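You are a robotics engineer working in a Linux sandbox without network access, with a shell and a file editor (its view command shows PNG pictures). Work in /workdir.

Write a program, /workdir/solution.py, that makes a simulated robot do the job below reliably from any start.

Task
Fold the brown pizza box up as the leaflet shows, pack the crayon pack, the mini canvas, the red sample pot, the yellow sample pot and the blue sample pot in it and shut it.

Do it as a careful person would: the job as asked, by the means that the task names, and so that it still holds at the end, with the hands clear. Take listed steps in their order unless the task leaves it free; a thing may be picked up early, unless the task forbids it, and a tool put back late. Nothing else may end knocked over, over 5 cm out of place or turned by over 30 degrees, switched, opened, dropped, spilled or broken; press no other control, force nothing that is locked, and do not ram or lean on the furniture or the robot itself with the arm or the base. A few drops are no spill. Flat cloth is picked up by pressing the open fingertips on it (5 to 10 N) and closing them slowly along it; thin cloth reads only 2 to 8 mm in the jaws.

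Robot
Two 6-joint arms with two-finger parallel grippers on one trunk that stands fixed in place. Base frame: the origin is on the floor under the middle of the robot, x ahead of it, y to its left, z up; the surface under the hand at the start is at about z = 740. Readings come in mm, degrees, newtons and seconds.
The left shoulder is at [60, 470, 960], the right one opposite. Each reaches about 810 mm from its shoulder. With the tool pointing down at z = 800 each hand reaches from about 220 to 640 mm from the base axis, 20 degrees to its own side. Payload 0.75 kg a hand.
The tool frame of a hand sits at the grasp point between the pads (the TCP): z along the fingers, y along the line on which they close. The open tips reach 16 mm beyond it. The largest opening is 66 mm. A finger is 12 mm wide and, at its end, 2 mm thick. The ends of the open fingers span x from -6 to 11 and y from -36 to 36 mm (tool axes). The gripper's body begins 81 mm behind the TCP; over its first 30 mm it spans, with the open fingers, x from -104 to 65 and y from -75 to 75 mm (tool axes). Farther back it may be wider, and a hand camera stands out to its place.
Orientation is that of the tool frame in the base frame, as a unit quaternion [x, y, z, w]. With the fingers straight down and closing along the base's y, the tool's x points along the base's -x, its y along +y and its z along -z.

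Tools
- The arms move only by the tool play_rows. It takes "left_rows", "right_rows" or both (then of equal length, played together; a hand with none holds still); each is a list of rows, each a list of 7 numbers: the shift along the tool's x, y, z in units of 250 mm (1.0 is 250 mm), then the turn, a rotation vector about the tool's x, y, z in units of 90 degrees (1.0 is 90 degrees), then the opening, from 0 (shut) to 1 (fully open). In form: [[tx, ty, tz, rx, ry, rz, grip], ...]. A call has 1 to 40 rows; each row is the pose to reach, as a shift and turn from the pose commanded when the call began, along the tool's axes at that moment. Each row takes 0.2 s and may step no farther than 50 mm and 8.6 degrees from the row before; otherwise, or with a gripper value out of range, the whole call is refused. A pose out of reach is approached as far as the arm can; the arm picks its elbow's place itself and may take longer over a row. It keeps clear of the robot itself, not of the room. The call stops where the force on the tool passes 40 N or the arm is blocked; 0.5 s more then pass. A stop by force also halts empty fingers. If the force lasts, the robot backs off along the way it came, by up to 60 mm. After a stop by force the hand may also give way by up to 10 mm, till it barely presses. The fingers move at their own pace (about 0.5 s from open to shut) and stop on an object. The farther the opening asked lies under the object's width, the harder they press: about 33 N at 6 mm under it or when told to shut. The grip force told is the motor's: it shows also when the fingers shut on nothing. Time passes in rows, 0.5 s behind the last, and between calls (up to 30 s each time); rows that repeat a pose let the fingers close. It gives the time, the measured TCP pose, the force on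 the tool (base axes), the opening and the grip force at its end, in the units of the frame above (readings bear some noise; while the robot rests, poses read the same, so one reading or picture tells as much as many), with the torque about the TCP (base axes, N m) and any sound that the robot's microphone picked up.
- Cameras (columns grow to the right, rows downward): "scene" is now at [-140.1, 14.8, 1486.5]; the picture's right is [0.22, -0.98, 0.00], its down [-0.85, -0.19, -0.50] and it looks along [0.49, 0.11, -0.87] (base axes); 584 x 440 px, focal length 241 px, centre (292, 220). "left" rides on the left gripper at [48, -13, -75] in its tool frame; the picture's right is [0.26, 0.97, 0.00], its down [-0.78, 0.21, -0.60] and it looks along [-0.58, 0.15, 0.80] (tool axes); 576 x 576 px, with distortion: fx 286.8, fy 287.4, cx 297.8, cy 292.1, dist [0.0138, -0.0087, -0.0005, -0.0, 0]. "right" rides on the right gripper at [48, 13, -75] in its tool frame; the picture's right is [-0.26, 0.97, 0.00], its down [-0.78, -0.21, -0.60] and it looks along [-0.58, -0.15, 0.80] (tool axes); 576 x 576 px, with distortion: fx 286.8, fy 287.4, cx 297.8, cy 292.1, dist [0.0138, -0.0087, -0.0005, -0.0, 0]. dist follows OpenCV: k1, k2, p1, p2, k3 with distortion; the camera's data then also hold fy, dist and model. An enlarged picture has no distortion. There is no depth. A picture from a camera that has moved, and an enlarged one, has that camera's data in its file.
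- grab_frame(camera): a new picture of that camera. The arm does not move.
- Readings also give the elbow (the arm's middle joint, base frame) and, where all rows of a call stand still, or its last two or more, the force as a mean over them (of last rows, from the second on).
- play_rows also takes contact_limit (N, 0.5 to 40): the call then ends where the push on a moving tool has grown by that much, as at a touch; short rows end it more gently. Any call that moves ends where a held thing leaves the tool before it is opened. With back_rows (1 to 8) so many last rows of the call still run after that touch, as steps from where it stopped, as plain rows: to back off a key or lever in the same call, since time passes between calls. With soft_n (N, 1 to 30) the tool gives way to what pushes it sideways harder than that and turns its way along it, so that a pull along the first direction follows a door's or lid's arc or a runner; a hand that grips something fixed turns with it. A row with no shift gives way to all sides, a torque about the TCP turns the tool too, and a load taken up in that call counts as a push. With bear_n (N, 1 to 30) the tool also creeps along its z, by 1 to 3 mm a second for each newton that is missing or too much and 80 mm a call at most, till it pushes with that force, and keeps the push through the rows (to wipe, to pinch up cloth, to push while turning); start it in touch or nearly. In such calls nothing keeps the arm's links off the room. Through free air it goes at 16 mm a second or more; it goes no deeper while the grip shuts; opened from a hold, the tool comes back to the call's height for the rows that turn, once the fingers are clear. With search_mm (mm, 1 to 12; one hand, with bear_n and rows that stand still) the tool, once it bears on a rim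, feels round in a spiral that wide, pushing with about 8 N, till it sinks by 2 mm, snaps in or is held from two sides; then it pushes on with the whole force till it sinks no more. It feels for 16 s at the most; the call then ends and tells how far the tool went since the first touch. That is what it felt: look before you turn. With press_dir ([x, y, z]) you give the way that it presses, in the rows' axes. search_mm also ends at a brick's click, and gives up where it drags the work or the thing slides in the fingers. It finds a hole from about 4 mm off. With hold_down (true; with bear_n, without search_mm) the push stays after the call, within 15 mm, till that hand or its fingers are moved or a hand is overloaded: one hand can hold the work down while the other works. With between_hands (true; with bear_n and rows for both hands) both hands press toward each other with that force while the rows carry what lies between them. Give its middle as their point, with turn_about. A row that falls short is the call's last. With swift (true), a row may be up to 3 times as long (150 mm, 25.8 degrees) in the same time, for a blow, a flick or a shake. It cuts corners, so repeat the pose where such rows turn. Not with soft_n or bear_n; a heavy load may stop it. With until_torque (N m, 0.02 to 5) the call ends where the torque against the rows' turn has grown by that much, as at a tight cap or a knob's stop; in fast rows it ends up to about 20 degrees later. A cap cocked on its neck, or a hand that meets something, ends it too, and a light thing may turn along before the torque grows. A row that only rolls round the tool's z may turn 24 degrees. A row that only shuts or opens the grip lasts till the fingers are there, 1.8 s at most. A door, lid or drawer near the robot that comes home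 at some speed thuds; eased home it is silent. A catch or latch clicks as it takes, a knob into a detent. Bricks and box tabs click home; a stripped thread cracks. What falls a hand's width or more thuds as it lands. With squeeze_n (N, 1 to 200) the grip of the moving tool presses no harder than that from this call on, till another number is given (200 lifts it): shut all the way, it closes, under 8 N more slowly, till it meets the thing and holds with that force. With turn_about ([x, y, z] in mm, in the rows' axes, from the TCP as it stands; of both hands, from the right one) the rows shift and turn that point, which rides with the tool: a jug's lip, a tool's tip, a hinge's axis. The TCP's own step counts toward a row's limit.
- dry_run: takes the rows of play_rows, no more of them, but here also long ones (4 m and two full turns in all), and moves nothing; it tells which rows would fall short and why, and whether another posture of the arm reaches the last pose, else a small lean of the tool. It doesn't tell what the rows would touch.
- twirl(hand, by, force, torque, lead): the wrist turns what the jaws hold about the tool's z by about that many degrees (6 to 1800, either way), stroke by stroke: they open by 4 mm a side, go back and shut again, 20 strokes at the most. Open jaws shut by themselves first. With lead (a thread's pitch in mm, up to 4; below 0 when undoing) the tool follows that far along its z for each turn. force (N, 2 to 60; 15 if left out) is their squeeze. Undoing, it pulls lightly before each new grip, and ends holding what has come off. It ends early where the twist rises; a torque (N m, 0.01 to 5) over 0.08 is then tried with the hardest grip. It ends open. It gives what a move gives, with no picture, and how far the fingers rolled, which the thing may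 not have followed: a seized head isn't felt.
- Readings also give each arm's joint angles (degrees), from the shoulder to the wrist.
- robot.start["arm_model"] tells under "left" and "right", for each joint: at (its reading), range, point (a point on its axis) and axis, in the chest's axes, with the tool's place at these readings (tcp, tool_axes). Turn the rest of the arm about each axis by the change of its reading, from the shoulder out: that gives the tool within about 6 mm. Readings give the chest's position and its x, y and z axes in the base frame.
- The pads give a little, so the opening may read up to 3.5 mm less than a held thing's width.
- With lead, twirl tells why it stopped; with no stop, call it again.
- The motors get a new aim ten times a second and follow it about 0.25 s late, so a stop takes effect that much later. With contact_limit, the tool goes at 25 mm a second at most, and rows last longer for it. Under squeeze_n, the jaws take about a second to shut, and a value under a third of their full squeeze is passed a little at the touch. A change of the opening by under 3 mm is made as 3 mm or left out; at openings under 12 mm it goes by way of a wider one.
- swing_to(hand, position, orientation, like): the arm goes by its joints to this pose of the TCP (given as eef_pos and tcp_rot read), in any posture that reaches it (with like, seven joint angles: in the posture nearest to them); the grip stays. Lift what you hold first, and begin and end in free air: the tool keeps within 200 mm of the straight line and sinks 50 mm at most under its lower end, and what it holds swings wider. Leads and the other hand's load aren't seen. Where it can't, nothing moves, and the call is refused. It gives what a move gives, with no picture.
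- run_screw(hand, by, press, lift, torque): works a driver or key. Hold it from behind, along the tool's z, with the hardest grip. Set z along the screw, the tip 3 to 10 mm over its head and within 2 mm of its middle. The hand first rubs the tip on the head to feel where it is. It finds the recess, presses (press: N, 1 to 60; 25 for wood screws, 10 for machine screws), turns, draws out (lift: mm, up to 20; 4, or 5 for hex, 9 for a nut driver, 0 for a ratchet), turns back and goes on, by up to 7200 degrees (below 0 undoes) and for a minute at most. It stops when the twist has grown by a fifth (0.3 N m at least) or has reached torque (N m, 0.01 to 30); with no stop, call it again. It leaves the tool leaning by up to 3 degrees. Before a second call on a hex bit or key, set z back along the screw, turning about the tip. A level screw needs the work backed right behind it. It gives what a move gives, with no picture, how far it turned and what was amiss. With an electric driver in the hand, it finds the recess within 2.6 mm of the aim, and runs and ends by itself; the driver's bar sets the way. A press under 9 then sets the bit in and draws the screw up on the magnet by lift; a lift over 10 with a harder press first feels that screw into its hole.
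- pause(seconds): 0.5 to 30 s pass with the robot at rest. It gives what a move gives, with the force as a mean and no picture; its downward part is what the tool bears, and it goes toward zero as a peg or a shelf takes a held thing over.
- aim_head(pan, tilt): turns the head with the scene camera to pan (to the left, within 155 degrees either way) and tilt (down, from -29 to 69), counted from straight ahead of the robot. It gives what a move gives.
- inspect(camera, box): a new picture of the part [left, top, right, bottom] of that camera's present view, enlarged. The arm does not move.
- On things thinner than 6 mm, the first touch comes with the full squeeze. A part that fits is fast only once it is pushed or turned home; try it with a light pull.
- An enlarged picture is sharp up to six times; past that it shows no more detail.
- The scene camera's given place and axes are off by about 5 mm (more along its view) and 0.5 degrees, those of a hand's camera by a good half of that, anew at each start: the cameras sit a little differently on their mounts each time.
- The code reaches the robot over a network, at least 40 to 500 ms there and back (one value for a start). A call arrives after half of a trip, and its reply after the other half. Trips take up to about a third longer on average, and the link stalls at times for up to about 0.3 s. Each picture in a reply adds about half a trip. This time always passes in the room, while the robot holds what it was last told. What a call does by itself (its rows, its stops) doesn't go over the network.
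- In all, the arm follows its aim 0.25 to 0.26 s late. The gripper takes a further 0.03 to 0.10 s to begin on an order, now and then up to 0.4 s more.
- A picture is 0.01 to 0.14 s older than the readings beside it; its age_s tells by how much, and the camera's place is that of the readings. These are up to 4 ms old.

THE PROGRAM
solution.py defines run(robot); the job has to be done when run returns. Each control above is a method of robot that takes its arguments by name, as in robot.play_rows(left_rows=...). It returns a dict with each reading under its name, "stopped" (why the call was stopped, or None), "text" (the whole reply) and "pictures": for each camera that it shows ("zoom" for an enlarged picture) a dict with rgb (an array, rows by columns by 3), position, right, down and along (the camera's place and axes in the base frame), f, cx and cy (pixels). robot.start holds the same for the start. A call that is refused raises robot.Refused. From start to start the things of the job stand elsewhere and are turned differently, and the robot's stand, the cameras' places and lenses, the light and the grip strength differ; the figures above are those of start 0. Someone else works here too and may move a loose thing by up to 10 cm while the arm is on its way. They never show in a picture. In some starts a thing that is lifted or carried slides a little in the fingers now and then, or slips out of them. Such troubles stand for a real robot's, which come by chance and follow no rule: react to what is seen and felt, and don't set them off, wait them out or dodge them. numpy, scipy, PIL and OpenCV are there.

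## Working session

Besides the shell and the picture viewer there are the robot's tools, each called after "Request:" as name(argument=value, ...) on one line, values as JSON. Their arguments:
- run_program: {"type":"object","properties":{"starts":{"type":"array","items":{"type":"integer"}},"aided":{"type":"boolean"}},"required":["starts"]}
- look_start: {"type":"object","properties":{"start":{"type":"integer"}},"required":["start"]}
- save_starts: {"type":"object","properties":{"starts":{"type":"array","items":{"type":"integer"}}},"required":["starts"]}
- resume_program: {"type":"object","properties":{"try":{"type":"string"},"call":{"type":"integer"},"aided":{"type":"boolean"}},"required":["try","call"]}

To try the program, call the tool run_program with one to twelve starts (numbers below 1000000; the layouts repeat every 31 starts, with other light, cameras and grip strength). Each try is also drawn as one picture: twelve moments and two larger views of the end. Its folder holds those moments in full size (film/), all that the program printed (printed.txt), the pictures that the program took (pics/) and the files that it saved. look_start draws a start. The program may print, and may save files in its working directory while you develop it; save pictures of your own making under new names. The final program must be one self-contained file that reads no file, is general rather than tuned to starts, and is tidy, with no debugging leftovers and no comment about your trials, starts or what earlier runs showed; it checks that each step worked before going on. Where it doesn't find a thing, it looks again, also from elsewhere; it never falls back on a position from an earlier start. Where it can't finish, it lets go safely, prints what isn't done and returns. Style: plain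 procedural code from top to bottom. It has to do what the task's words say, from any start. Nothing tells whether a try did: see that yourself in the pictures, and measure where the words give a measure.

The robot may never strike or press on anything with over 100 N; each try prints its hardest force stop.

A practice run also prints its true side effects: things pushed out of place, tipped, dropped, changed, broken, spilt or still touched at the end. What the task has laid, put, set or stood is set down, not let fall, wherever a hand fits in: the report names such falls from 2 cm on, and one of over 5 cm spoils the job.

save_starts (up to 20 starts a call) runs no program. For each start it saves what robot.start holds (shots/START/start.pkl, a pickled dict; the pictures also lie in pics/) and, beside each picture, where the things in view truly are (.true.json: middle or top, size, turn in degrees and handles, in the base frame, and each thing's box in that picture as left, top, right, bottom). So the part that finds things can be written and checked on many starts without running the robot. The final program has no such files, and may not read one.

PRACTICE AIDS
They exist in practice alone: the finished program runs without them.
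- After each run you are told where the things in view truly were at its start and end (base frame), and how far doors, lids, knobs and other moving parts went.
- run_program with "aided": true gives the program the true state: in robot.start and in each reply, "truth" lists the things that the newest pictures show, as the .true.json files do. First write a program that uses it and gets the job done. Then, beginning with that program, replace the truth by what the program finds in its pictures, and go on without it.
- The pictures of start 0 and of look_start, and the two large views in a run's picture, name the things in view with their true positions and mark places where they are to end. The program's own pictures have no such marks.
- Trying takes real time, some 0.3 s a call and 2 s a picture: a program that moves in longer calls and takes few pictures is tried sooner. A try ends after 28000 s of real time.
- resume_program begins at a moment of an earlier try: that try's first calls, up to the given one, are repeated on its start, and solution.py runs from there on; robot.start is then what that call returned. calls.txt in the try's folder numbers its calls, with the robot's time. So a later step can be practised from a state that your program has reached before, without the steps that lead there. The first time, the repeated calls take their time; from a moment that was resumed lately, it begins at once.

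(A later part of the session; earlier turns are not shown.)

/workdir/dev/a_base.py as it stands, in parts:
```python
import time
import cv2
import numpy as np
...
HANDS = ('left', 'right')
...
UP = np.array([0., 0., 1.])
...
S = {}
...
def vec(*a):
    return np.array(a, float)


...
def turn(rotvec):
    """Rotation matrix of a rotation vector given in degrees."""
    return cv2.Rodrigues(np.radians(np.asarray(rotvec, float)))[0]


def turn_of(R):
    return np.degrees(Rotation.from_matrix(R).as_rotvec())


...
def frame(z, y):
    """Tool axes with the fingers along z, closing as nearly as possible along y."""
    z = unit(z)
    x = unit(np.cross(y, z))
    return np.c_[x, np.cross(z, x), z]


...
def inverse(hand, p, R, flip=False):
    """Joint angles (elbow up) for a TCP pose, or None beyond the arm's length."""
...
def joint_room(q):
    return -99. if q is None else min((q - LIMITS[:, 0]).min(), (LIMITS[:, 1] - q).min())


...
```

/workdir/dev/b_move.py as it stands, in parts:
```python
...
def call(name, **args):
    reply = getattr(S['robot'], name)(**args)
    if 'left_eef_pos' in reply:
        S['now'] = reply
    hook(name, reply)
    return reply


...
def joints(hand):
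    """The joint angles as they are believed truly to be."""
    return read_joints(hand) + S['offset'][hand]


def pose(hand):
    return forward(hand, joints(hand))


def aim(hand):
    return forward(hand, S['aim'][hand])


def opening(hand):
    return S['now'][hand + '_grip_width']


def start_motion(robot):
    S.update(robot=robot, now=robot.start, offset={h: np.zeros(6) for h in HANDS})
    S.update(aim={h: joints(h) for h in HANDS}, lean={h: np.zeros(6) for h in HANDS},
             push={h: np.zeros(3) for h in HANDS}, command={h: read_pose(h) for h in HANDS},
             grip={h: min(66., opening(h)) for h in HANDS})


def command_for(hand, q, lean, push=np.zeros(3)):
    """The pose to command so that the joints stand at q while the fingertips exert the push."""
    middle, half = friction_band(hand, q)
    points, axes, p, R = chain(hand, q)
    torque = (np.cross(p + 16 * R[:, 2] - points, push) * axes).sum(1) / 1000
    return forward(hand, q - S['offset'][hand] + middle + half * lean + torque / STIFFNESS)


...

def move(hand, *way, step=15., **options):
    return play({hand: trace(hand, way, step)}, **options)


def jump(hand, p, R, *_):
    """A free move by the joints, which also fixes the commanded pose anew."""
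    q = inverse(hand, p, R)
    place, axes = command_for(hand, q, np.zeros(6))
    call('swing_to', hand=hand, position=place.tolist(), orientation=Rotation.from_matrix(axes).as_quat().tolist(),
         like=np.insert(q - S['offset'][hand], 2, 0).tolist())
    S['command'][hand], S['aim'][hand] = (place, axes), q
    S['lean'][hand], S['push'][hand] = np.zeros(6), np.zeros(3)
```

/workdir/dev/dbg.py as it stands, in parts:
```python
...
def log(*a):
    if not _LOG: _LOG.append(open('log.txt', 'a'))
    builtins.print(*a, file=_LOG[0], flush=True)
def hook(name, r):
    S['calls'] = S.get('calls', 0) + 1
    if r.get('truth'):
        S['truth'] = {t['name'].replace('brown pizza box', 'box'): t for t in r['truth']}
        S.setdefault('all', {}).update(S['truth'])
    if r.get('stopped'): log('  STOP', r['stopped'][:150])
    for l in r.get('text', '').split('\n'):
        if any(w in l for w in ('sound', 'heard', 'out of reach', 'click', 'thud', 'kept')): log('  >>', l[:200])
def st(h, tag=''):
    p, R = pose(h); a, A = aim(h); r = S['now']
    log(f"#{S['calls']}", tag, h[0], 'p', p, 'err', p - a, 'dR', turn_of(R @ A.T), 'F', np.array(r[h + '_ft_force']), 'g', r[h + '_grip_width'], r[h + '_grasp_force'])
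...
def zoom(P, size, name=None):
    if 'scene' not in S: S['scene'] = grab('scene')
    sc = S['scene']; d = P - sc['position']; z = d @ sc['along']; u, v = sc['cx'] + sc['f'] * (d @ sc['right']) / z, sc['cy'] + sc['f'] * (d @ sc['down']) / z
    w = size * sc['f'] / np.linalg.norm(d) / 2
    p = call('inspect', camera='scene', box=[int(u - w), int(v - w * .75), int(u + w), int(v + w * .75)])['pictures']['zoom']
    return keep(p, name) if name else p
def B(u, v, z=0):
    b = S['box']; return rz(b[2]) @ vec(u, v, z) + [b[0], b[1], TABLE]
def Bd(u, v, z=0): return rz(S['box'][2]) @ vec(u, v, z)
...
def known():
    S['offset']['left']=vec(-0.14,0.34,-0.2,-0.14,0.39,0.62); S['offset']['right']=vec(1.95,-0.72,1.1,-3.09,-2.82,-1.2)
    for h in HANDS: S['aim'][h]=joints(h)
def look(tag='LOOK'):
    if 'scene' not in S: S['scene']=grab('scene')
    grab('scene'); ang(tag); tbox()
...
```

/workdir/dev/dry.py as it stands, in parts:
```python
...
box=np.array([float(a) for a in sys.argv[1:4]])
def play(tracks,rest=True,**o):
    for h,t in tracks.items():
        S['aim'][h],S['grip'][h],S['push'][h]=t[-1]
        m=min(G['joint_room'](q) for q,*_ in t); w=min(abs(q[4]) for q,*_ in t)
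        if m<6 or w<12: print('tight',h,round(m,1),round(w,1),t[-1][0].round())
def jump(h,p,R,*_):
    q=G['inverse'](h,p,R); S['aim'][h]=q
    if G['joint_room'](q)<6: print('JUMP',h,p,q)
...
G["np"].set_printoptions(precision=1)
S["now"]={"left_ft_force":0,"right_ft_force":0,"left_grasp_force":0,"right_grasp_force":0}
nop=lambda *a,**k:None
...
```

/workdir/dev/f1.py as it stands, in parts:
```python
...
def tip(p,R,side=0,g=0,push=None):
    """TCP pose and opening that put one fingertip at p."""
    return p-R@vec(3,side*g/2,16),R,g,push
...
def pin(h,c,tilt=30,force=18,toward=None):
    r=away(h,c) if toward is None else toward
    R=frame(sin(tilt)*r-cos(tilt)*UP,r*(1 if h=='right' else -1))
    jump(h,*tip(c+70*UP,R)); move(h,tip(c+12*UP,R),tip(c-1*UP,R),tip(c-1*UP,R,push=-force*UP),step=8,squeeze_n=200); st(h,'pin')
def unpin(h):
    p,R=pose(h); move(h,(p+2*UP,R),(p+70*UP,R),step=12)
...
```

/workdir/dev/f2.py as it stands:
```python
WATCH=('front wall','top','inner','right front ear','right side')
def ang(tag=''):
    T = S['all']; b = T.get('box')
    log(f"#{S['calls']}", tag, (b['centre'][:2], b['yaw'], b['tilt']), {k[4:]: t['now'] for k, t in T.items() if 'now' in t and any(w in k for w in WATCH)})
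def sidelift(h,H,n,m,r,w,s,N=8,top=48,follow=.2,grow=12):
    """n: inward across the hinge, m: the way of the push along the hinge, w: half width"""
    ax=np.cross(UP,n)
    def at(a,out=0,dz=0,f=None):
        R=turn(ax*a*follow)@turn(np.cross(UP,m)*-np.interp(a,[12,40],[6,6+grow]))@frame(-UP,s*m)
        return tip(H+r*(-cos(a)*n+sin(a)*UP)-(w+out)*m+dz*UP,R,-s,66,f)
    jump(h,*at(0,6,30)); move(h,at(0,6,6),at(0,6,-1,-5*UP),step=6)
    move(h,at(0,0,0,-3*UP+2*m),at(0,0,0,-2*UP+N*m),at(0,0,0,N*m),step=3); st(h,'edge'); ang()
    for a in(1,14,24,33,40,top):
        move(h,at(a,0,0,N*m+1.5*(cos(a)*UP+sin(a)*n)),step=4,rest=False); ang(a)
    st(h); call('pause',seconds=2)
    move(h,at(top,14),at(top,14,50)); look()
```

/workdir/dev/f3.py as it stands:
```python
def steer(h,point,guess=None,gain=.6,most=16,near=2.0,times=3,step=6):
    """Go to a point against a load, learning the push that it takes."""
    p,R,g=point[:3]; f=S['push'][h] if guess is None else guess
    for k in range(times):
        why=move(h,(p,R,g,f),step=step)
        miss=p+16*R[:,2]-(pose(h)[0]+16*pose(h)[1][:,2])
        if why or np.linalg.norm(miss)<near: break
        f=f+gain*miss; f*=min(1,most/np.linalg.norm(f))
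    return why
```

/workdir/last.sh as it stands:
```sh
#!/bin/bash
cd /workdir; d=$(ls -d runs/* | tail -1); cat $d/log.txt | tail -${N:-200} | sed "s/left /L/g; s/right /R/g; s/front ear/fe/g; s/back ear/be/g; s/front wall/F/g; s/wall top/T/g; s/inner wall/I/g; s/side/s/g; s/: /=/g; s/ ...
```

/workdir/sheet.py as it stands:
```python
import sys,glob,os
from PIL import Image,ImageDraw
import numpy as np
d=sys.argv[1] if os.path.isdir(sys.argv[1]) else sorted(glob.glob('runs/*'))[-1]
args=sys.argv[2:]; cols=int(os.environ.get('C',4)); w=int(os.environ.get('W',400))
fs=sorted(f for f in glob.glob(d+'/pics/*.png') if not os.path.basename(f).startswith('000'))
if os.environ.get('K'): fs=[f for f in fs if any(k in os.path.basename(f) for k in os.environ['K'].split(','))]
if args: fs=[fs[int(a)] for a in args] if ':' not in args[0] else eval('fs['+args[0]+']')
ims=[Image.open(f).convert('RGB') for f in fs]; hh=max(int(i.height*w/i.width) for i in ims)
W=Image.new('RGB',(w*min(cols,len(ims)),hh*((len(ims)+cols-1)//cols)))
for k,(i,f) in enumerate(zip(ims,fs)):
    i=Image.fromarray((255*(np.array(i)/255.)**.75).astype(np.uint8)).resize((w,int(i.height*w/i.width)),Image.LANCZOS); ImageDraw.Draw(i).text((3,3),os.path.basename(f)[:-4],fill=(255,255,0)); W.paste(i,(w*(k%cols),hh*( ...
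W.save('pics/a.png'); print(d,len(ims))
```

Request:
resume_program(try="runs/038_start1", call=293, aided=true)

```text
start 1: the program ran to its end; ended at 654 s after 40 calls; force stops 0; side effects: none; picture: runs/041_start1/film.png
truly, at the start (base frame, mm): brown pizza box middle [380.0, 59.0, 741.0], turned -8.0 degrees; crayon pack middle [418.0, -220.0, 748.0], turned -6.0 degrees; brown pizza box inside top [380.0, 60.0, 742.0], turned -8.0 degrees; mini canvas middle [317.0, -277.0, 748.0], turned -21.0 degrees; red sample pot middle [566.0, -125.0, 749.0], turned -114.0 degrees; yellow sample pot middle [537.0, -236.0, 749.0], turned -144.0 degrees; blue sample pot middle [608.0, -263.0, 749.0], turned -45.0 degrees; brown pizza box front wall middle [362.0, -61.0, 741.0], turned to -0.0 degrees (shut 90.0, open 0.0); brown pizza box left side middle [264.0, 76.0, 741.0], turned to -0.0 degrees (shut 90.0, open 0.0); brown pizza box wall top middle [358.0, -89.0, 741.0], turned to -0.0 degrees (shut 90.0, open 0.0); brown pizza box left front ear middle [246.0, -44.0, 741.0], turned to -0.0 degrees (shut 90.0, open 0.0); brown pizza box right side middle [495.0, 42.0, 741.0], turned to 0.0 degrees (shut 90.0, open 0.0); brown pizza box inner wall middle [354.0, -116.0, 741.0], turned to -0.0 degrees (shut 90.0, open 0.0); brown pizza box back wall middle [397.0, 178.0, 741.0], turned to -0.0 degrees (shut 90.0, open 0.0); brown pizza box right front ear middle [477.0, -78.0, 741.0], turned to -0.0 degrees (shut 90.0, open 0.0); brown pizza box left back ear middle [282.0, 195.0, 741.0], turned to 0.0 degrees (shut 90.0, open 0.0)
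truly, at the end (base frame, mm): brown pizza box middle [383.0, 86.0, 741.0], turned -7.0 degrees; crayon pack middle [418.0, -220.0, 748.0], turned -6.0 degrees; brown pizza box inside top [383.0, 88.0, 742.0], turned -7.0 degrees; mini canvas middle [317.0, -277.0, 748.0], turned -21.0 degrees; red sample pot middle [566.0, -125.0, 749.0], turned -114.0 degrees; yellow sample pot middle [537.0, -236.0, 749.0], turned -144.0 degrees; blue sample pot middle [608.0, -263.0, 749.0], turned -45.0 degrees; brown pizza box inner wall middle [371.0, -13.0, 795.0], turned to 52.4 degrees (shut 90.0, open 0.0); brown pizza box back wall middle [397.0, 206.0, 741.0], turned to -0.1 degrees (shut 90.0, open 0.0); brown pizza box right back ear middle [459.0, 171.0, 768.0], turned to 88.9 degrees (shut 90.0, open 0.0); brown pizza box left back ear middle [331.0, 187.0, 768.0], turned to 87.2 degrees (shut 90.0, open 0.0); brown pizza box wall top middle [368.0, -38.0, 785.0], turned to 55.6 degrees (shut 90.0, open 0.0); brown pizza box front wall middle [370.0, -23.0, 762.0], turned to 53.3 degrees (shut 90.0, open 0.0); brown pizza box right front ear middle [435.0, -14.0, 769.0], turned to 88.3 degrees (shut 90.0, open 0.0); brown pizza box left front ear middle [310.0, 2.0, 768.0], turned to 89.7 degrees (shut 90.0, open 0.0); brown pizza box right side middle [475.0, 75.0, 767.0], turned to 86.3 degrees (shut 90.0, open 0.0)
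truly, parts that move: brown pizza box front wall turns from 90 (shut) to 0 (open) degrees: -0 at the start, -0 to 93.1 on the way, 53.3 at the end; brown pizza box left side turns from 90 (shut) to 0 (open) degrees: -0 at the start, -0 to 90.2 on the way, 88.2 at the end; brown pizza box wall top turns from 90 (shut) to 0 (open) degrees: -0 at the start, -0 to 101.9 on the way, 55.6 at the end; brown pizza box left front ear turns from 90 (shut) to 0 (open) degrees: -0 at the start, -0 to 114.9 on the way, 89.7 at the end; brown pizza box right side turns from 90 (shut) to 0 (open) degrees: 0 at the start, 0 to 90.1 on the way, 86.3 at the end; brown pizza box inner wall turns from 90 (shut) to 0 (open) degrees: -0 at the start, -0 to 97.2 on the way, 52.4 at the end; brown pizza box back wall turns from 90 (shut) to 0 (open) degrees: -0 at the start, -0.2 to 1.1 on the way, -0.1 at the end; brown pizza box right front ear turns from 90 (shut) to 0 (open) degrees: -0 at the start, -0 to 113.8 on the way, 88.3 at the end
```

```bash
cd /workdir && K=zoom C=2 W=500 ./last.sh
```

```text
#3 LOOK ([382, 94.0], -8, 0) {I=1.4, T=1.3, F=45.4, Rs=84.2, Ls=84.5, Rfe=89, Lfe=89.7}
#6 pin l p [392.4 149.5 753.8] err [-0.4 -0.3 0.3] dR [0.1 0.1 0.4] F [ 4.8 -2.6 15. ] g 0.0 25.7
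#7 LOOK ([381, 96.0], -8, 0) {I=1.3, T=1.2, F=44.5, Rs=84.2, Ls=84.5, Rfe=88.9, Lfe=89.7}
#10 (-5, 99) ([381, 96.0], -8, 0) {I=2.9, T=3.4, F=86.7, Rs=84.2, Ls=84.5, Rfe=89.1, Lfe=89.7}
 in [-5.7 97.9] out [-30.2 77.4] ff [0. 0.] 0.0
#11 (10, 96) ([381, 96.0], -8, 0) {I=7.8, T=8.9, F=90.5, Rs=84.2, Ls=84.5, Rfe=90.7, Lfe=90.7}
 in [ 9.1 95.6] out [-15.4 75.1] ff [0. 0.] 0.2
#14 (18, 88) ([380, 96.0], -8, 0) {I=12.8, T=14.4, F=92, Rs=83.9, Ls=84.3, Rfe=106.8, Lfe=108.0}
 in [18.4 91.5] out [-5.9 70.8] ff [-0.1 -3.7] 0.1
#17 (21, 77) ([380, 96.0], -8, 0) {I=10.7, T=32.2, F=92.8, Rs=83.1, Ls=83.5, Rfe=112.6, Lfe=113.8}
 in [20.8 75.4] out [-3.7 54.9] ff [ 0.9 -0.3] 0.0
#20 (21, 66) ([380, 96.0], -8, 0) {I=10.7, T=40.4, F=92.2, Rs=82.5, Ls=82.8, Rfe=105.6, Lfe=106.3}
 in [20.7 70.1] out [-4.1 49.1] ff [-1. -7.3] 1.2
#23 (21, 58) ([380, 96.0], -8, 0) {I=7.6, T=85.6, F=88, Rs=88.6, Ls=88.6, Rfe=94.2, Lfe=91.1}
 in [20.5 53.7] out [-4.3 33.1] ff [3.5 0. ] 0.7
#24 (21, 52) ([380, 96.0], -8, 0) {I=7.4, T=87.1, F=90.5, Rs=89, Ls=89, Rfe=93.9, Lfe=93.9}
 in [20.8 52.9] out [-1.5 35.6] ff [3.5 0. ] 2.4
 STOP stopped in row 5 (Rhand)=the held thing Lthe tool; the commanded pose is now the measured one
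#25 (20, 45) ([381, 98.0], -8, 0) {I=10.6, T=94.9, F=90.5, Rs=90, Ls=90.2, Rfe=91.7, Lfe=91.9}
 in [22.3 49. ] out [-0.1 35.7] ff [0. 0.] 3.6
 STOP stopped in row 1 (Rhand)=the held thing Lthe tool; the commanded pose is now the measured one
#27 (15, 37) ([383, 98.0], -7, 0) {I=11, T=94.2, F=90.2, Rs=89.6, Ls=89.6, Rfe=90.1, Lfe=90.4}
 in [18.6 50.2] out [ 1.1 44. ] ff [0. 0.] 2.8
#30 (10, 32) ([384, 101.0], -7, 0) {I=28.5, T=101.9, F=89.8, Rs=90.1, Ls=90, Rfe=89.6, Lfe=89.6}
 in [14.8 49.2] out [ 2.9 47.2] ff [ -4.7 -15. ] 3.1
#33 (6, 27) ([382, 97.0], -7, 0) {I=88.7, T=81.8, F=89.2, Rs=90, Ls=90, Rfe=89.6, Lfe=89.6}
 in [ 9.1 37. ] out [ 0.1 36.9] ff [ -4.4 -15.2] 10.9
#36 (6, 20) ([382, 97.0], -7, 0) {I=97.2, T=75.8, F=90.5, Rs=88.7, Ls=88.9, Rfe=90.9, Lfe=90.0}
 in [ 8.9 35.5] out [ 1.1 35.4] ff [ -3.1 -15.6] 19.0
#40 LOOK ([383, 86.0], -7, 0) {I=52.4, T=55.6, F=53.3, Rs=86.3, Ls=88.2, Rfe=88.3, Lfe=89.7}
runs/041_start1 2
333 653.5 s inspect
```

```bash
cd /workdir && tail -20 runs/041_start1/calls.txt | cut -c1-150; cat > dev/e12.py <<'E'
WATCH=('front wall','top','inner','front ear',' side')
def run(robot):
    start_motion(robot); hook('',robot.start); known(); look()
    h='right'; st('left'); st(h)
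    for g in (5,2,0):
        r=call('play_rows',right_rows=[[0,0,0,0,0,0,g/66]]*4); ang(g); st(h); log(r['text'][:600] if g==5 else '')
    zoom(B(0,-90),300)
    r=call('play_rows',right_rows=[[0,0,0,0,0,0,30/66]]*4); ang(g); st(h)
E
./mk.sh dev/a_base.py dev/b_move.py dev/dbg.py dev/f1.py dev/f2.py dev/f3.py dev/e12.py
```

```text
314 629.7 s play_rows
315 630.9 s play_rows
316 632.1 s play_rows
317 633.9 s play_rows
318 636.1 s play_rows
319 636.6 s play_rows
320 638.6 s play_rows
321 640.2 s play_rows
322 641.4 s play_rows
323 643.2 s play_rows
324 644.3 s play_rows
325 645.5 s play_rows
326 646.9 s play_rows
327 648.1 s play_rows
328 649.3 s play_rows
329 649.4 s inspect
330 651.5 s play_rows
331 653.3 s play_rows
332 653.3 s grab_frame
333 653.5 s inspect
```

Request:
resume_program(try="runs/041_start1", call=329, aided=true)

```text
start 1: the program ran to its end; ended at 656 s after 7 calls; force stops 0; side effects: kit box is still touched; kit box inner is still touched; picture: runs/042_start1/film.png
truly, at the start (base frame, mm): brown pizza box middle [380.0, 59.0, 741.0], turned -8.0 degrees; crayon pack middle [418.0, -220.0, 748.0], turned -6.0 degrees; brown pizza box inside top [380.0, 60.0, 742.0], turned -8.0 degrees; mini canvas middle [317.0, -277.0, 748.0], turned -21.0 degrees; red sample pot middle [566.0, -125.0, 749.0], turned -114.0 degrees; yellow sample pot middle [537.0, -236.0, 749.0], turned -144.0 degrees; blue sample pot middle [608.0, -263.0, 749.0], turned -45.0 degrees; brown pizza box front wall middle [362.0, -61.0, 741.0], turned to -0.0 degrees (shut 90.0, open 0.0); brown pizza box left side middle [264.0, 76.0, 741.0], turned to -0.0 degrees (shut 90.0, open 0.0); brown pizza box wall top middle [358.0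, -89.0, 741.0], turned to -0.0 degrees (shut 90.0, open 0.0); brown pizza box left front ear middle [246.0, -44.0, 741.0], turned to -0.0 degrees (shut 90.0, open 0.0); brown pizza box right side middle [495.0, 42.0, 741.0], turned to 0.0 degrees (shut 90.0, open 0.0); brown pizza box inner wall middle [354.0, -116.0, 741.0], turned to -0.0 degrees (shut 90.0, open 0.0); brown pizza box back wall middle [397.0, 178.0, 741.0], turned to -0.0 degrees (shut 90.0, open 0.0); brown pizza box right front ear middle [477.0, -78.0, 741.0], turned to -0.0 degrees (shut 90.0, open 0.0); brown pizza box left back ear middle [282.0, 195.0, 741.0], turned to 0.0 degrees (shut 90.0, open 0.0)
truly, at the end (base frame, mm): brown pizza box middle [381.0, 90.0, 741.0], turned -8.0 degrees; crayon pack middle [418.0, -220.0, 748.0], turned -6.0 degrees; brown pizza box inside top [381.0, 91.0, 742.0], turned -8.0 degrees; mini canvas middle [317.0, -277.0, 748.0], turned -21.0 degrees; red sample pot middle [566.0, -125.0, 749.0], turned -114.0 degrees; blue sample pot middle [608.0, -263.0, 749.0], turned -45.0 degrees; brown pizza box front wall middle [368.0, -5.0, 767.0], turned to 88.7 degrees (shut 90.0, open 0.0); brown pizza box inner wall middle [370.0, 9.0, 770.0], turned to 78.9 degrees (shut 90.0, open 0.0); brown pizza box wall top middle [369.0, -3.0, 793.0], turned to 80.3 degrees (shut 90.0, open 0.0); brown pizza box back wall middle [397.0, 209.0, 741.0], turned to -0.0 degrees (shut 90.0, open 0.0); brown pizza box left front ear middle [307.0, 6.0, 767.0], turned to 89.5 degrees (shut 90.0, open 0.0); brown pizza box right front ear middle [430.0, -10.0, 767.0], turned to 89.5 degrees (shut 90.0, open 0.0); brown pizza box right back ear middle [456.0, 173.0, 767.0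], turned to 89.0 degrees (shut 90.0, open 0.0); brown pizza box left back ear middle [330.0, 191.0, 767.0], turned to 87.4 degrees (shut 90.0, open 0.0); brown pizza box right side middle [472.0, 78.0, 767.0], turned to 88.7 degrees (shut 90.0, open 0.0); brown pizza box left side middle [290.0, 102.0, 767.0], turned to 88.8 degrees (shut 90.0, open 0.0)
truly, parts that move: brown pizza box front wall turns from 90 (shut) to 0 (open) degrees: -0 at the start, -0 to 93.1 on the way, 88.7 at the end; brown pizza box left side turns from 90 (shut) to 0 (open) degrees: -0 at the start, -0 to 88.9 on the way, 88.8 at the end; brown pizza box wall top turns from 90 (shut) to 0 (open) degrees: -0 at the start, -0 to 101.9 on the way, 80.3 at the end; brown pizza box left front ear turns from 90 (shut) to 0 (open) degrees: -0 at the start, -0 to 114.9 on the way, 89.5 at the end; brown pizza box right side turns from 90 (shut) to 0 (open) degrees: 0 at the start, 0 to 90.1 on the way, 88.7 at the end; brown pizza box inner wall turns from 90 (shut) to 0 (open) degrees: -0 at the start, -0 to 97.3 on the way, 78.9 at the end; brown pizza box back wall turns from 90 (shut) to 0 (open) degrees: -0 at the start, -0.2 to 0.1 on the way, -0 at the end; brown pizza box right front ear turns from 90 (shut) to 0 (open) degrees: -0 at the start, -0 to 113.8 on the way, 89.5 at the end
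```

```bash
cd /workdir && K=zoom C=2 W=500 ./last.sh
```

```text
#3 LOOK ([382, 97.0], -7, 0) {T=75.8, I=97.2, F=90.5, Rfe=90.9, Lfe=90, Rs=88.7, Ls=88.9}
#3 l p [393.7 152.6 754.5] err [0. 0. 0.] dR [0. 0. 0.] F [-0.5 1. -0.4] g 0.0 25.7
#3 r p [372.4 6.6 791.5] err [0. 0. 0.] dR [0. 0. 0.] F [-4.8 -7.2 19.2] g 7.8 19.3
#4 5 ([382, 97.0], -7, 0) {T=75.8, I=97.2, F=90.5, Rfe=90.9, Lfe=90, Rs=88.7, Ls=88.9}
#4 r p [372.7 7. 792. ] err [0.3 0.4 0.5] dR [ 0.1 -0.1 0. ] F [-3.3 -6.1 18.8] g 7.8 18.7
time_s=651.0
left_eef_pos=[393.8, 151.5, 757.4]
left_tcp_rot=[0.07, 0.974, -0.216, -0.009]
left_ft_force=[-0.6, 0.6, 0.4]
left_mean force=[-0.28, 0.24, 0.06]
left_moment=[-0.02, -0.05, 0.06]
left_grip_width=0.0
left_grasp_force=25.9
left_joint angles=[34.3, 35.8, 0, 104.4, 41, 34.7, -7.0]
left_elbow=[245.1, 344.1, 1169.1]
right_eef_pos=[376.1, -3.1, 791.3]
right_tcp_rot=[0.103, 0.994, 0.001, -0.029]
right_ft_force=[-3.3, -6.1, 18.8]
right_mean force=[-4.18, -6.18, 18.76]
right_moment=[0.07, 0, 0.05]
right_grip_width=7.8
right_grasp_force=18.7
right_joint angles=[54.8, 5
#5 2 ([382, 97.0], -7, 0) {T=75.8, I=97.2, F=90.5, Rfe=90.9, Lfe=90, Rs=88.7, Ls=88.9}
#5 r p [372.7 7. 792. ] err [0.3 0.4 0.5] dR [ 0.1 -0.1 0. ] F [-3.4 -5.5 18.8] g 7.8 19.2

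#6 0 ([382, 97.0], -7, 0) {T=75.8, I=97.3, F=90.5, Rfe=90.9, Lfe=90, Rs=88.7, Ls=88.9}
#6 r p [372.7 7. 792. ] err [0.3 0.4 0.5] dR [ 0.1 -0.1 0. ] F [-4. -6.1 18.9] g 7.8 19.2

#8 0 ([381, 90.0], -8, 0) {T=80.3, I=78.9, F=88.7, Rfe=89.5, Lfe=89.5, Rs=88.7, Ls=88.8}
#8 r p [369. 1.4 773.1] err [ -3.4 -5.2 -18.3] dR [-1.3 0.8 -0.2] F [1.2 1.2 2.8] g 29.8 0.2
runs/042_start1 2
336 655.5 s play_rows
```

```bash
cd /workdir && python3 - <<'E'
s=open('dev/b_move.py').read()
a=s.index('def play(tracks'); b=s.index('def move(hand')
new='''def commands(hand, track, length, rest):
    """Poses to command along a joint track, each joint led by its friction."""
    q, lean = S['aim'][hand], S['lean'][hand]
    track = track + [track[-1]] * (length - len(track) + (2 if rest else 0))
    result = []
    for i, (new, grip, push) in enumerate(track):
        lean = np.clip(lean + (new - q) / 0.12, -1, 1) * (i < length + 1)
        q = new
        result.append(command_for(hand, q, lean, push) + (grip, q, lean, push))
    return result


def rows_to(hand, poses):
    """Rows from the pose last commanded, with steps put in where the first pose is far off."""
    p0, R0 = S['command'][hand]
    return [np.r_[R0.T @ (p - p0) / 250, turn_of(R0.T @ R) / 90, np.clip(g / 66, 0, 1)].tolist() for p, R, g, *_ in poses]


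def play(tracks, rest=True, **options):
    """Play joint tracks. Returns why it was stopped, if it was."""
    length = max(len(t) for t in tracks.values())
    todo = {h: commands(h, t, length, rest) for h, t in tracks.items()}
    for attempt in range(40):
        count = min(40, len(todo[next(iter(todo))]))
        if count == 0:
            return None
        reply = call('play_rows', **{h + '_rows': rows_to(h, todo[h][:count]) for h in todo}, **options)
        why = reply['stopped']
        row = re.search(r'row (\\d+)', why or '')
        done = min(count, int(row.group(1))) if row else count
        for h in todo:
            p, R, S['grip'][h], S['aim'][h], S['lean'][h], S['push'][h] = todo[h][done - 1]
            S['command'][h] = p, R
            todo[h] = todo[h][done:]
        if why:
            harmless = 'held thing' in why and not S.get('carrying')
            for h in HANDS:
                if h in todo and not harmless:
                    S['aim'][h], S['lean'][h], S['push'][h] = joints(h), np.zeros(6), np.zeros(3)
                settle(h)
            if not harmless:
                return why
    return 'stopped too often'


def settle(hand):
    """Command the hand's aim as an absolute pose."""
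    q = S['aim'][hand]
    place, axes = command_for(hand, q, S['lean'][hand], S['push'][hand])
    call('swing_to', hand=hand, position=place.tolist(), orientation=Rotation.from_matrix(axes).as_quat().tolist(),
         like=np.insert(q - S['offset'][hand], 2, 0).tolist())
    S['command'][hand] = place, axes


'''
s=s[:a]+new+s[b:]
a=s.index('def jump(')
s=s[:a]+'''def jump(hand, p, R, *_):
    """A free move by the joints."""
    S['aim'][hand], S['lean'][hand], S['push'][hand] = inverse(hand, p, R), np.zeros(6), np.zeros(3)
    settle(hand)
'''
open('dev/b_move.py','w').write(s)
s=open('dev/a_base.py').read().replace('import time\n','import re\nimport time\n'); open('dev/a_base.py','w').write(s)
E
cat > dev/e11.py <<'E'
WATCH=('front wall','top','inner','front ear',' side')
def run(robot):
    start_motion(robot); hook('',robot.start); known(); look()
    jump('left',aim('left')[0]+60*UP,aim('left')[1])
    h='right'; s=1
    pin('left',B(0,50),force=18,tilt=25,toward=Bd(0,-1)); look(); H=B(0,-94.6); n=Bd(0,1)
    ax=np.cross(UP,n)
    def inn(x,z,g,t,f=None): return tip(H+x*n+z*UP,turn(ax*-t)@frame(-UP,s*n),s,g,None if f is None else f[0]*n+f[1]*UP)
    def rel():
        p,R=pose(h); g=opening(h); a=p+R@vec(3,s*g/2,16)-H; b=p+R@vec(3,-s*g/2,16)-H; f=S['push'][h]
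        log('     in',np.r_[a@n,a[2]],'out',np.r_[b@n,b[2]],'ff',np.r_[f@n,f[2]],S['now'][h+'_grasp_force'],'Lz',S['now']['left_ft_force'][2])
    jump(h,*inn(-95,125,40,40)); move(h,inn(-95,125,40,40),inn(-90,60,40,40),inn(-60,78,40,40),inn(-30,94,40,40))
    for w in((-5,99,40,40),(10,96,40,40,(2,-1)),(18,88,40,40,(2,-3)),(21,77,40,40,(1,-3)),(21,66,38,40,(0,-5)),(21,58,35,40,(0,-5)),(21,53,33,40,(0,-5)),(36,54,50,35,(0,-3)),(38,42,48,25,(0,-3)),(32,28,38,15,(0,-2)),(22,18,25,6,(0,-1)),(14,13,16,0,(0,-1)),(6,12,8,0,(0,0)),(5.5,12,3,0,(0,0)),(5.5,9,6,0,(0,-15))):
        move(h,inn(*w),step=6); ang(w[:2]); rel()
    zoom(H,300)
    move(h,inn(15,14,25,0)); move(h,inn(15,80,25,0)); st(h); look(); zoom(B(0,0),400)
E
./mk.sh dev/a_base.py dev/b_move.py dev/dbg.py dev/f1.py dev/f2.py dev/f3.py dev/e11.py; sed -i 's/"left_ft_force":0,"right_ft_force":0/"left_ft_force":[0,0,0],"right_ft_force":[0,0,0]/' dev/dry.py;  python3 dev/dry.py 382 94 -8
```

```text
dry ok
```

Request:
resume_program(try="runs/038_start1", call=293, aided=true)

```text
start 1: the program ran to its end; ended at 640 s after 28 calls; force stops 0; side effects: kit box is still touched; picture: runs/043_start1/film.png
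truly, at the start (base frame, mm): brown pizza box middle [380.0, 59.0, 741.0], turned -8.0 degrees; crayon pack middle [418.0, -220.0, 748.0], turned -6.0 degrees; brown pizza box inside top [380.0, 60.0, 742.0], turned -8.0 degrees; mini canvas middle [317.0, -277.0, 748.0], turned -21.0 degrees; red sample pot middle [566.0, -125.0, 749.0], turned -114.0 degrees; yellow sample pot middle [537.0, -236.0, 749.0], turned -144.0 degrees; blue sample pot middle [608.0, -263.0, 749.0], turned -45.0 degrees; brown pizza box front wall middle [362.0, -61.0, 741.0], turned to -0.0 degrees (shut 90.0, open 0.0); brown pizza box left side middle [264.0, 76.0, 741.0], turned to -0.0 degrees (shut 90.0, open 0.0); brown pizza box wall top middle [358.0, -89.0, 741.0], turned to -0.0 degrees (shut 90.0, open 0.0); brown pizza box left front ear middle [246.0, -44.0, 741.0], turned to -0.0 degrees (shut 90.0, open 0.0); brown pizza box right side middle [495.0, 42.0, 741.0], turned to 0.0 degrees (shut 90.0, open 0.0); brown pizza box inner wall middle [354.0, -116.0, 741.0], turned to -0.0 degrees (shut 90.0, open 0.0); brown pizza box back wall middle [397.0, 178.0, 741.0], turned to -0.0 degrees (shut 90.0, open 0.0); brown pizza box right front ear middle [477.0, -78.0, 741.0], turned to -0.0 degrees (shut 90.0, open 0.0); brown pizza box left back ear middle [282.0, 195.0, 741.0], turned to 0.0 degrees (shut 90.0, open 0.0)
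truly, at the end (base frame, mm): brown pizza box middle [380.0, 96.0, 741.0], turned -8.0 degrees; crayon pack middle [418.0, -220.0, 748.0], turned -6.0 degrees; brown pizza box inside top [380.0, 97.0, 742.0], turned -8.0 degrees; mini canvas middle [317.0, -277.0, 748.0], turned -21.0 degrees; red sample pot middle [566.0, -125.0, 749.0], turned -114.0 degrees; yellow sample pot middle [537.0, -236.0, 749.0], turned -144.0 degrees; blue sample pot middle [608.0, -263.0, 749.0], turned -45.0 degrees; brown pizza box inner wall middle [365.0, -5.0, 798.0], turned to 42.1 degrees (shut 90.0, open 0.0); brown pizza box wall top middle [361.0, -29.0, 784.0], turned to 59.1 degrees (shut 90.0, open 0.0); brown pizza box back wall middle [397.0, 215.0, 741.0], turned to 0.1 degrees (shut 90.0, open 0.0); brown pizza box right back ear middle [457.0, 178.0, 768.0], turned to 89.3 degrees (shut 90.0, open 0.0); brown pizza box front wall middle [363.0, -14.0, 762.0], turned to 51.7 degrees (shut 90.0, open 0.0); brown pizza box left back ear middle [330.0, 198.0, 767.0], turned to 87.8 degrees (shut 90.0, open 0.0); brown pizza box right front ear middle [429.0, -5.0, 769.0], turned to 88.9 degrees (shut 90.0, open 0.0); brown pizza box left front ear middle [304.0, 13.0, 768.0], turned to 88.8 degrees (shut 90.0, open 0.0); brown pizza box right side middle [471.0, 82.0, 767.0], turned to 86.3 degrees (shut 90.0, open 0.0)
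truly, parts that move: brown pizza box front wall turns from 90 (shut) to 0 (open) degrees: -0 at the start, -0 to 91.5 on the way, 51.7 at the end; brown pizza box left side turns from 90 (shut) to 0 (open) degrees: -0 at the start, -0 to 90.3 on the way, 88.3 at the end; brown pizza box wall top turns from 90 (shut) to 0 (open) degrees: -0 at the start, -0 to 102 on the way, 59.1 at the end; brown pizza box left front ear turns from 90 (shut) to 0 (open) degrees: -0 at the start, -0 to 102.5 on the way, 88.8 at the end; brown pizza box right side turns from 90 (shut) to 0 (open) degrees: 0 at the start, 0 to 90.5 on the way, 86.3 at the end; brown pizza box inner wall turns from 90 (shut) to 0 (open) degrees: -0 at the start, -0 to 80.5 on the way, 42.1 at the end; brown pizza box back wall turns from 90 (shut) to 0 (open) degrees: -0 at the start, -0 to 0.2 on the way, 0.1 at the end; brown pizza box right front ear turns from 90 (shut) to 0 (open) degrees: -0 at the start, -0 to 101.7 on the way, 88.9 at the end
```

```bash
cd /workdir && K=zoom C=2 W=500 ./last.sh
```

```text
#3 LOOK ([382, 94.0], -8, 0) {I=1.4, T=1.3, F=45.4, Rs=84.2, Ls=84.5, Rfe=89, Lfe=89.7}
#6 pin l p [392.3 150.2 753.9] err [-0.6 0.4 0.4] dR [-0.2 0.3 0.4] F [ 2.8 -1.9 16.1] g 0.0 25.7
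#7 LOOK ([380, 96.0], -8, 0) {I=1.2, T=1.2, F=44.4, Rs=84.2, Ls=84.5, Rfe=88.9, Lfe=89.7}
#10 (-5, 99) ([380, 96.0], -8, 0) {I=2.9, T=3.4, F=86.7, Rs=84.2, Ls=84.5, Rfe=89.1, Lfe=89.7}
 in [-5.5 98.1] out [-36.3 72.4] ff [0. 0.] 0.1 Lz 16.2
#11 (10, 96) ([380, 96.0], -8, 0) {I=8.3, T=9.4, F=90.5, Rs=84.2, Ls=84.5, Rfe=90.7, Lfe=90.8}
 in [ 9.7 94.7] out [-21. 69.1] ff [ 2. -1.] 0.1 Lz 16.3
#12 (18, 88) ([380, 96.0], -8, 0) {I=13.3, T=16.7, F=91.2, Rs=84, Ls=84.4, Rfe=98.6, Lfe=99.3}
 in [17.4 87.4] out [-13.3 61.8] ff [ 2. -3.] 0.3 Lz 16.0
#13 (21, 77) ([380, 96.0], -8, 0) {I=13, T=28.4, F=91.5, Rs=83.8, Ls=84.2, Rfe=101.7, Lfe=102.5}
 in [20.6 78.7] out [-10.1 52.9] ff [ 1. -3.] 0.1 Lz 15.4
#14 (21, 66) ([380, 96.0], -8, 0) {I=13, T=50.4, F=90.9, Rs=83.8, Ls=84, Rfe=95.8, Lfe=95.6}
 in [19.6 64.9] out [-9.2 41. ] ff [ 0. -5.] 2.1 Lz 15.4
#15 (21, 58) ([380, 96.0], -8, 0) {I=12, T=74.6, F=87.7, Rs=86.3, Ls=86.4, Rfe=98.7, Lfe=98.5}
 in [19.8 57.2] out [-6.6 35.1] ff [ 0. -5.] 0.6 Lz 16.4
#16 (21, 53) ([380, 96.0], -8, 0) {I=11.2, T=87.4, F=87.7, Rs=89.6, Ls=89.6, Rfe=97.3, Lfe=97.3}
 in [20. 52.2] out [-6.7 30.1] ff [ 0. -5.] 1.5 Lz 16.1
#17 (36, 54) ([380, 96.0], -8, 0) {I=8.8, T=88.4, F=90.5, Rs=89.1, Ls=89.1, Rfe=93.5, Lfe=92.7}
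 in [34. 50.4] out [-7.3 21.8] ff [ 0. -3.] 1.0 Lz 14.9
#18 (38, 42) ([380, 96.0], -8, 0) {I=12.9, T=101.1, F=90.5, Rs=90.5, Ls=90.3, Rfe=92.5, Lfe=91.4}
 in [35.4 38.8] out [-7.7 19. ] ff [ 0. -3.] 0.8 Lz 15.9
#19 (32, 28) ([380, 96.0], -8, 0) {I=27.6, T=102, F=90.5, Rs=90.5, Ls=90.3, Rfe=91.4, Lfe=90.5}
 in [32.6 31.1] out [-4.5 21.1] ff [ 0. -2.] 0.1 Lz 15.4
#20 (22, 18) ([380, 96.0], -8, 0) {I=50.3, T=101.2, F=90.4, Rs=90.5, Ls=90.3, Rfe=90.1, Lfe=90.0}
 in [23.7 21. ] out [-2.6 18. ] ff [ 0. -1.] 1.2 Lz 15.5
#21 (14, 13) ([380, 96.0], -8, 0) {I=59.7, T=101.4, F=90.2, Rs=90.5, Ls=90.3, Rfe=89.8, Lfe=89.8}
 in [17.7 20.3] out [ 0.6 20. ] ff [ 0. -1.] 7.2 Lz 17.0
#22 (6, 12) ([380, 96.0], -8, 0) {I=69.5, T=95.2, F=89.2, Rs=90.5, Ls=90.3, Rfe=89.6, Lfe=89.6}
 in [15. 20.8] out [ 0.7 20.5] ff [0. 0.] 33.2 Lz 18.1
#23 (5.5, 12) ([380, 96.0], -8, 0) {I=70.6, T=94.3, F=89.2, Rs=90.5, Ls=90.3, Rfe=89.6, Lfe=89.6}
 in [14.9 20.2] out [ 0.6 20. ] ff [0. 0.] 32.8 Lz 14.7
#24 (5.5, 9) ([380, 96.0], -8, 0) {I=80.4, T=87.4, F=89.1, Rs=90, Ls=90.2, Rfe=89.6, Lfe=89.6}
 in [13. 20.8] out [ 0.3 20.5] ff [ 0. -15.] 28.6 Lz 14.3
#27 r p [368. 4. 835.6] err [-2.2 -0.4 -0.4] dR [ 0. 0.1 -0.1] F [1.8 4.4 0. ] g 24.8 0.1
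#28 LOOK ([380, 96.0], -8, 0) {I=42.1, T=59.1, F=51.7, Rs=86.3, Ls=88.3, Rfe=88.9, Lfe=88.8}
runs/043_start1 2
321 640.0 s inspect
```

```bash
cd /workdir && cat >> dev/dbg.py <<'E'
def resync(**push):
    for h in HANDS:
        S['push'][h]=push.get(h,0)*-UP; S['grip'][h]=opening(h); settle(h)
E
cat > dev/e11.py <<'E'
WATCH=('front wall','top','inner','front ear',' side')
def run(robot):
    start_motion(robot); hook('',robot.start); known(); resync(left=18); look()
    h='right'; s=1
    H=B(0,-94.6); n=Bd(0,1)
    ax=np.cross(UP,n)
    def inn(x,z,g,t,f=None): return tip(H+x*n+z*UP,turn(ax*-t)@frame(-UP,s*n),s,g,None if f is None else f[0]*n+f[1]*UP)
    def rel():
        p,R=pose(h); g=opening(h); a=p+R@vec(3,s*g/2,16)-H; b=p+R@vec(3,-s*g/2,16)-H; f=S['push'][h]
        log('     in',np.r_[a@n,a[2]],'out',np.r_[b@n,b[2]],'ff',np.r_[f@n,f[2]],S['now'][h+'_grasp_force'],'Lz',S['now']['left_ft_force'][2])
    rel()
    for w in((44,40,54,25,(0,-3)),(40,25,47,15,(0,-3)),(32,14,37,6,(0,-3)),(25,7,29,0,(0,-3)),(16,7,18,0,(0,-1)),(9,8,10,0,(0,0)),(5.5,8,3,0,(0,0)),(5.5,7,6,0,(0,-15))):
        move(h,inn(*w),step=6); ang(w[:2]); rel()
    zoom(H,300)
    move(h,inn(15,14,25,0)); move(h,inn(15,80,25,0)); st(h); look(); zoom(B(0,0),400)
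E
./mk.sh dev/a_base.py dev/b_move.py dev/dbg.py dev/f1.py dev/f2.py dev/f3.py dev/e11.py; sed -n 305,312p runs/043_start1/calls.txt
```

```text
305 618.3 s play_rows
306 619.7 s play_rows
307 621.1 s play_rows
308 622.3 s play_rows
309 623.9 s play_rows
310 625.8 s play_rows
311 627.8 s play_rows
312 630.1 s play_rows
```

Request:
resume_program(try="runs/043_start1", call=310, aided=true)

```text
start 1: the program ran to its end; ended at 646 s after 19 calls; force stops 0; side effects: kit box is still touched; picture: runs/044_start1/film.png
truly, at the start (base frame, mm): brown pizza box middle [380.0, 59.0, 741.0], turned -8.0 degrees; crayon pack middle [418.0, -220.0, 748.0], turned -6.0 degrees; brown pizza box inside top [380.0, 60.0, 742.0], turned -8.0 degrees; mini canvas middle [317.0, -277.0, 748.0], turned -21.0 degrees; red sample pot middle [566.0, -125.0, 749.0], turned -114.0 degrees; yellow sample pot middle [537.0, -236.0, 749.0], turned -144.0 degrees; blue sample pot middle [608.0, -263.0, 749.0], turned -45.0 degrees; brown pizza box front wall middle [362.0, -61.0, 741.0], turned to -0.0 degrees (shut 90.0, open 0.0); brown pizza box left side middle [264.0, 76.0, 741.0], turned to -0.0 degrees (shut 90.0, open 0.0); brown pizza box wall top middle [358.0, -89.0, 741.0], turned to -0.0 degrees (shut 90.0, open 0.0); brown pizza box left front ear middle [246.0, -44.0, 741.0], turned to -0.0 degrees (shut 90.0, open 0.0); brown pizza box right side middle [495.0, 42.0, 741.0], turned to 0.0 degrees (shut 90.0, open 0.0); brown pizza box inner wall middle [354.0, -116.0, 741.0], turned to -0.0 degrees (shut 90.0, open 0.0); brown pizza box back wall middle [397.0, 178.0, 741.0], turned to -0.0 degrees (shut 90.0, open 0.0); brown pizza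 box right front ear middle [477.0, -78.0, 741.0], turned to -0.0 degrees (shut 90.0, open 0.0); brown pizza box left back ear middle [282.0, 195.0, 741.0], turned to 0.0 degrees (shut 90.0, open 0.0)
truly, at the end (base frame, mm): brown pizza box middle [379.0, 95.0, 741.0], turned -8.0 degrees; crayon pack middle [418.0, -220.0, 748.0], turned -6.0 degrees; brown pizza box inside top [380.0, 96.0, 742.0], turned -8.0 degrees; mini canvas middle [317.0, -277.0, 748.0], turned -21.0 degrees; red sample pot middle [566.0, -125.0, 749.0], turned -114.0 degrees; yellow sample pot middle [537.0, -236.0, 749.0], turned -144.0 degrees; blue sample pot middle [608.0, -263.0, 749.0], turned -45.0 degrees; brown pizza box wall top middle [366.0, 3.0, 793.0], turned to 83.8 degrees (shut 90.0, open 0.0); brown pizza box back wall middle [397.0, 214.0, 741.0], turned to 0.4 degrees (shut 90.0, open 0.0); brown pizza box inner wall middle [366.0, 6.0, 768.0], turned to 95.4 degrees (shut 90.0, open 0.0); brown pizza box front wall middle [365.0, 1.0, 767.0], turned to 89.5 degrees (shut 90.0, open 0.0); brown pizza box right back ear middle [456.0, 177.0, 767.0], turned to 89.3 degrees (shut 90.0, open 0.0); brown pizza box left back ear middle [331.0, 197.0, 767.0], turned to 87.7 degrees (shut 90.0, open 0.0); brown pizza box right front ear middle [427.0, -6.0, 767.0], turned to 89.6 degrees (shut 90.0, open 0.0); brown pizza box left front ear middle [305.0, 13.0, 767.0], turned to 89.6 degrees (shut 90.0, open 0.0); brown pizza box right side middle [470.0, 81.0, 767.0], turned to 89.0 degrees (shut 90.0, open 0.0)
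truly, parts that move: brown pizza box front wall turns from 90 (shut) to 0 (open) degrees: -0 at the start, -0 to 91.5 on the way, 89.5 at the end; brown pizza box left side turns from 90 (shut) to 0 (open) degrees: -0 at the start, -0 to 90.3 on the way, 89.8 at the end; brown pizza box wall top turns from 90 (shut) to 0 (open) degrees: -0 at the start, -0 to 102.5 on the way, 83.8 at the end; brown pizza box left front ear turns from 90 (shut) to 0 (open) degrees: -0 at the start, -0 to 102.5 on the way, 89.6 at the end; brown pizza box right side turns from 90 (shut) to 0 (open) degrees: 0 at the start, 0 to 90.5 on the way, 89 at the end; brown pizza box inner wall turns from 90 (shut) to 0 (open) degrees: -0 at the start, -0 to 106.2 on the way, 95.4 at the end; brown pizza box back wall turns from 90 (shut) to 0 (open) degrees: -0 at the start, -0 to 0.5 on the way, 0.4 at the end; brown pizza box right front ear turns from 90 (shut) to 0 (open) degrees: -0 at the start, -0 to 101.7 on the way, 89.6 at the end
```

```bash
cd /workdir && K=zoom C=2 W=500 ./last.sh
```

```text
#5 LOOK ([380, 96.0], -8, 0) {T=101.2, F=90.5, I=11.3, Rfe=91.6, Lfe=90.7, Rs=90.5, Ls=90.3}
 in [36. 39.2] out [-7.1 19.4] ff [ 0. -0.] 0.7 Lz 17.1
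#6 (44, 40) ([380, 96.0], -8, 0) {T=100.3, F=90.5, I=9.9, Rfe=90.9, Lfe=90.4, Rs=90.2, Ls=90.1}
 in [42. 39.2] out [-7.2 16.5] ff [ 0. -3.] 0.0 Lz 18.0
#7 (40, 25) ([380, 96.0], -8, 0) {T=102.5, F=90.5, I=29.2, Rfe=90.1, Lfe=90.1, Rs=90.2, Ls=90.1}
 in [39.1 23. ] out [-6.7 10.9] ff [ 0. -3.] 0.5 Lz 18.7
#8 (32, 14) ([380, 96.0], -8, 0) {T=101.4, F=90.4, I=46.7, Rfe=90, Lfe=90, Rs=90.2, Ls=90.1}
 in [31.1 13.1] out [-5.9 9.2] ff [ 0. -3.] 0.2 Lz 18.8
#9 (25, 7) ([380, 96.0], -8, 0) {T=101.2, F=90.4, I=59.5, Rfe=89.9, Lfe=89.9, Rs=90.2, Ls=90.1}
 in [23.8 4.6] out [-5.6 4.6] ff [ 0. -3.] 1.1 Lz 18.4
#10 (16, 7) ([380, 96.0], -8, 0) {T=93, F=89.2, I=72.3, Rfe=89.6, Lfe=89.6, Rs=90.2, Ls=90.1}
 in [18.8 4.7] out [-0.4 4.6] ff [ 0. -1.] 5.7 Lz 15.7
 STOP stopped in row 3 (Rhand)=the held thing Lthe tool; the commanded pose is now the measured one
#13 (9, 8) ([380, 96.0], -8, 0) {T=73.4, F=89.5, I=103.1, Rfe=89.6, Lfe=89.6, Rs=89.4, Ls=89.9}
 in [9. 5.2] out [-1.5 5.2] ff [0. 0.] 0.6 Lz 16.7
#14 (5.5, 8) ([380, 96.0], -8, 0) {T=74.1, F=89.7, I=106.2, Rfe=89.6, Lfe=89.6, Rs=89, Ls=89.8}
 in [5.5 5.2] out [-0.1 5.3] ff [0. 0.] 11.3 Lz 18.1
#15 (5.5, 7) ([379, 95.0], -8, 0) {T=83.8, F=89.6, I=96.7, Rfe=89.6, Lfe=89.6, Rs=89, Ls=89.8}
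 in [4.6 2.8] out [-1.6 2.8] ff [ 0. -15.] 0.2 Lz 16.1
#18 r p [369.9 4. 835.8] err [-0.2 -0.4 -0.2] dR [-0.2 0. -0. ] F [-1.2 -1.3 -0.8] g 25.1 0.1
#19 LOOK ([379, 95.0], -8, 0) {T=83.8, F=89.5, I=95.4, Rfe=89.6, Lfe=89.6, Rs=89, Ls=89.8}
runs/044_start1 2
329 646.0 s inspect
```

View /workdir/pics/a.png

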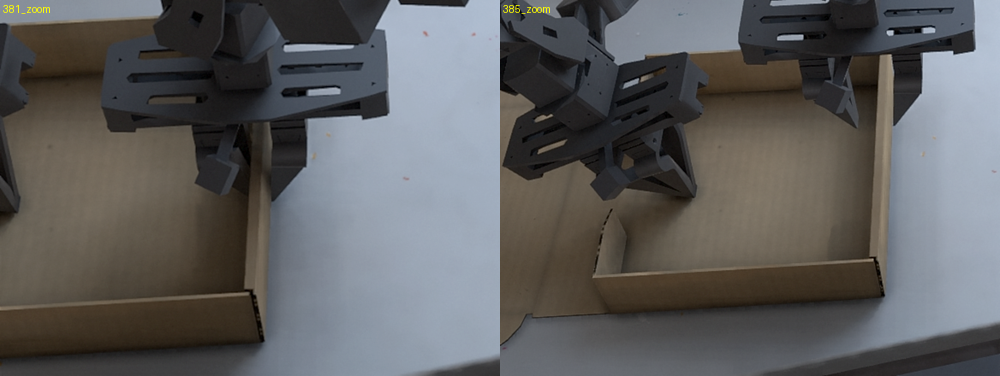

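```bash
cd /workdir && tail -12 runs/044_start1/calls.txt; cat runs/044_start1/printed.txt | head; grep -l -i "click\|sound\|thud" runs/*/log.txt runs/*/calls.txt runs/*/printed.txt
```

```text
318 634.2 s play_rows
319 635.4 s play_rows
320 637.1 s play_rows
321 637.9 s swing_to
322 638.7 s swing_to
323 640.6 s play_rows
324 642.1 s play_rows
325 642.2 s inspect
326 643.9 s play_rows
327 645.8 s play_rows
328 645.9 s grab_frame
329 646.0 s inspect
```

```bash
cd /workdir && cat > dev/e12.py <<'E'
WATCH=('front wall','top','inner','front ear',' side')
def run(robot):
    start_motion(robot); hook('',robot.start); known(); resync(left=18); look()
    h='right'; c=B(0,-94.6+3.5,53.5)
    R=frame(-UP,Bd(1,0)*-1)
    if joint_room(inverse(h,c+30*UP,R))<10: R=frame(-UP,Bd(1,0))
    jump(h,*tip(c+60*UP,R)); move(h,tip(c+30*UP,R),tip(c+2*UP,R),step=8)
    for f in(5,10,15,20,25,30):
        move(h,tip(c,R,push=-f*UP)); ang(f); st(h); log([l for l in S['now']['text'].split('\n') if not l.startswith(('left_','right_','time','chest','head'))][:4], [k for k in S['now'] if not k.startswith(('left_','right_'))] if f==5 else '')
    move(h,tip(c+40*UP,R)); look(); unpin('left'); look()
E
./mk.sh dev/a_base.py dev/b_move.py dev/dbg.py dev/f1.py dev/f2.py dev/f3.py dev/e12.py
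```

```text
(no output)
```

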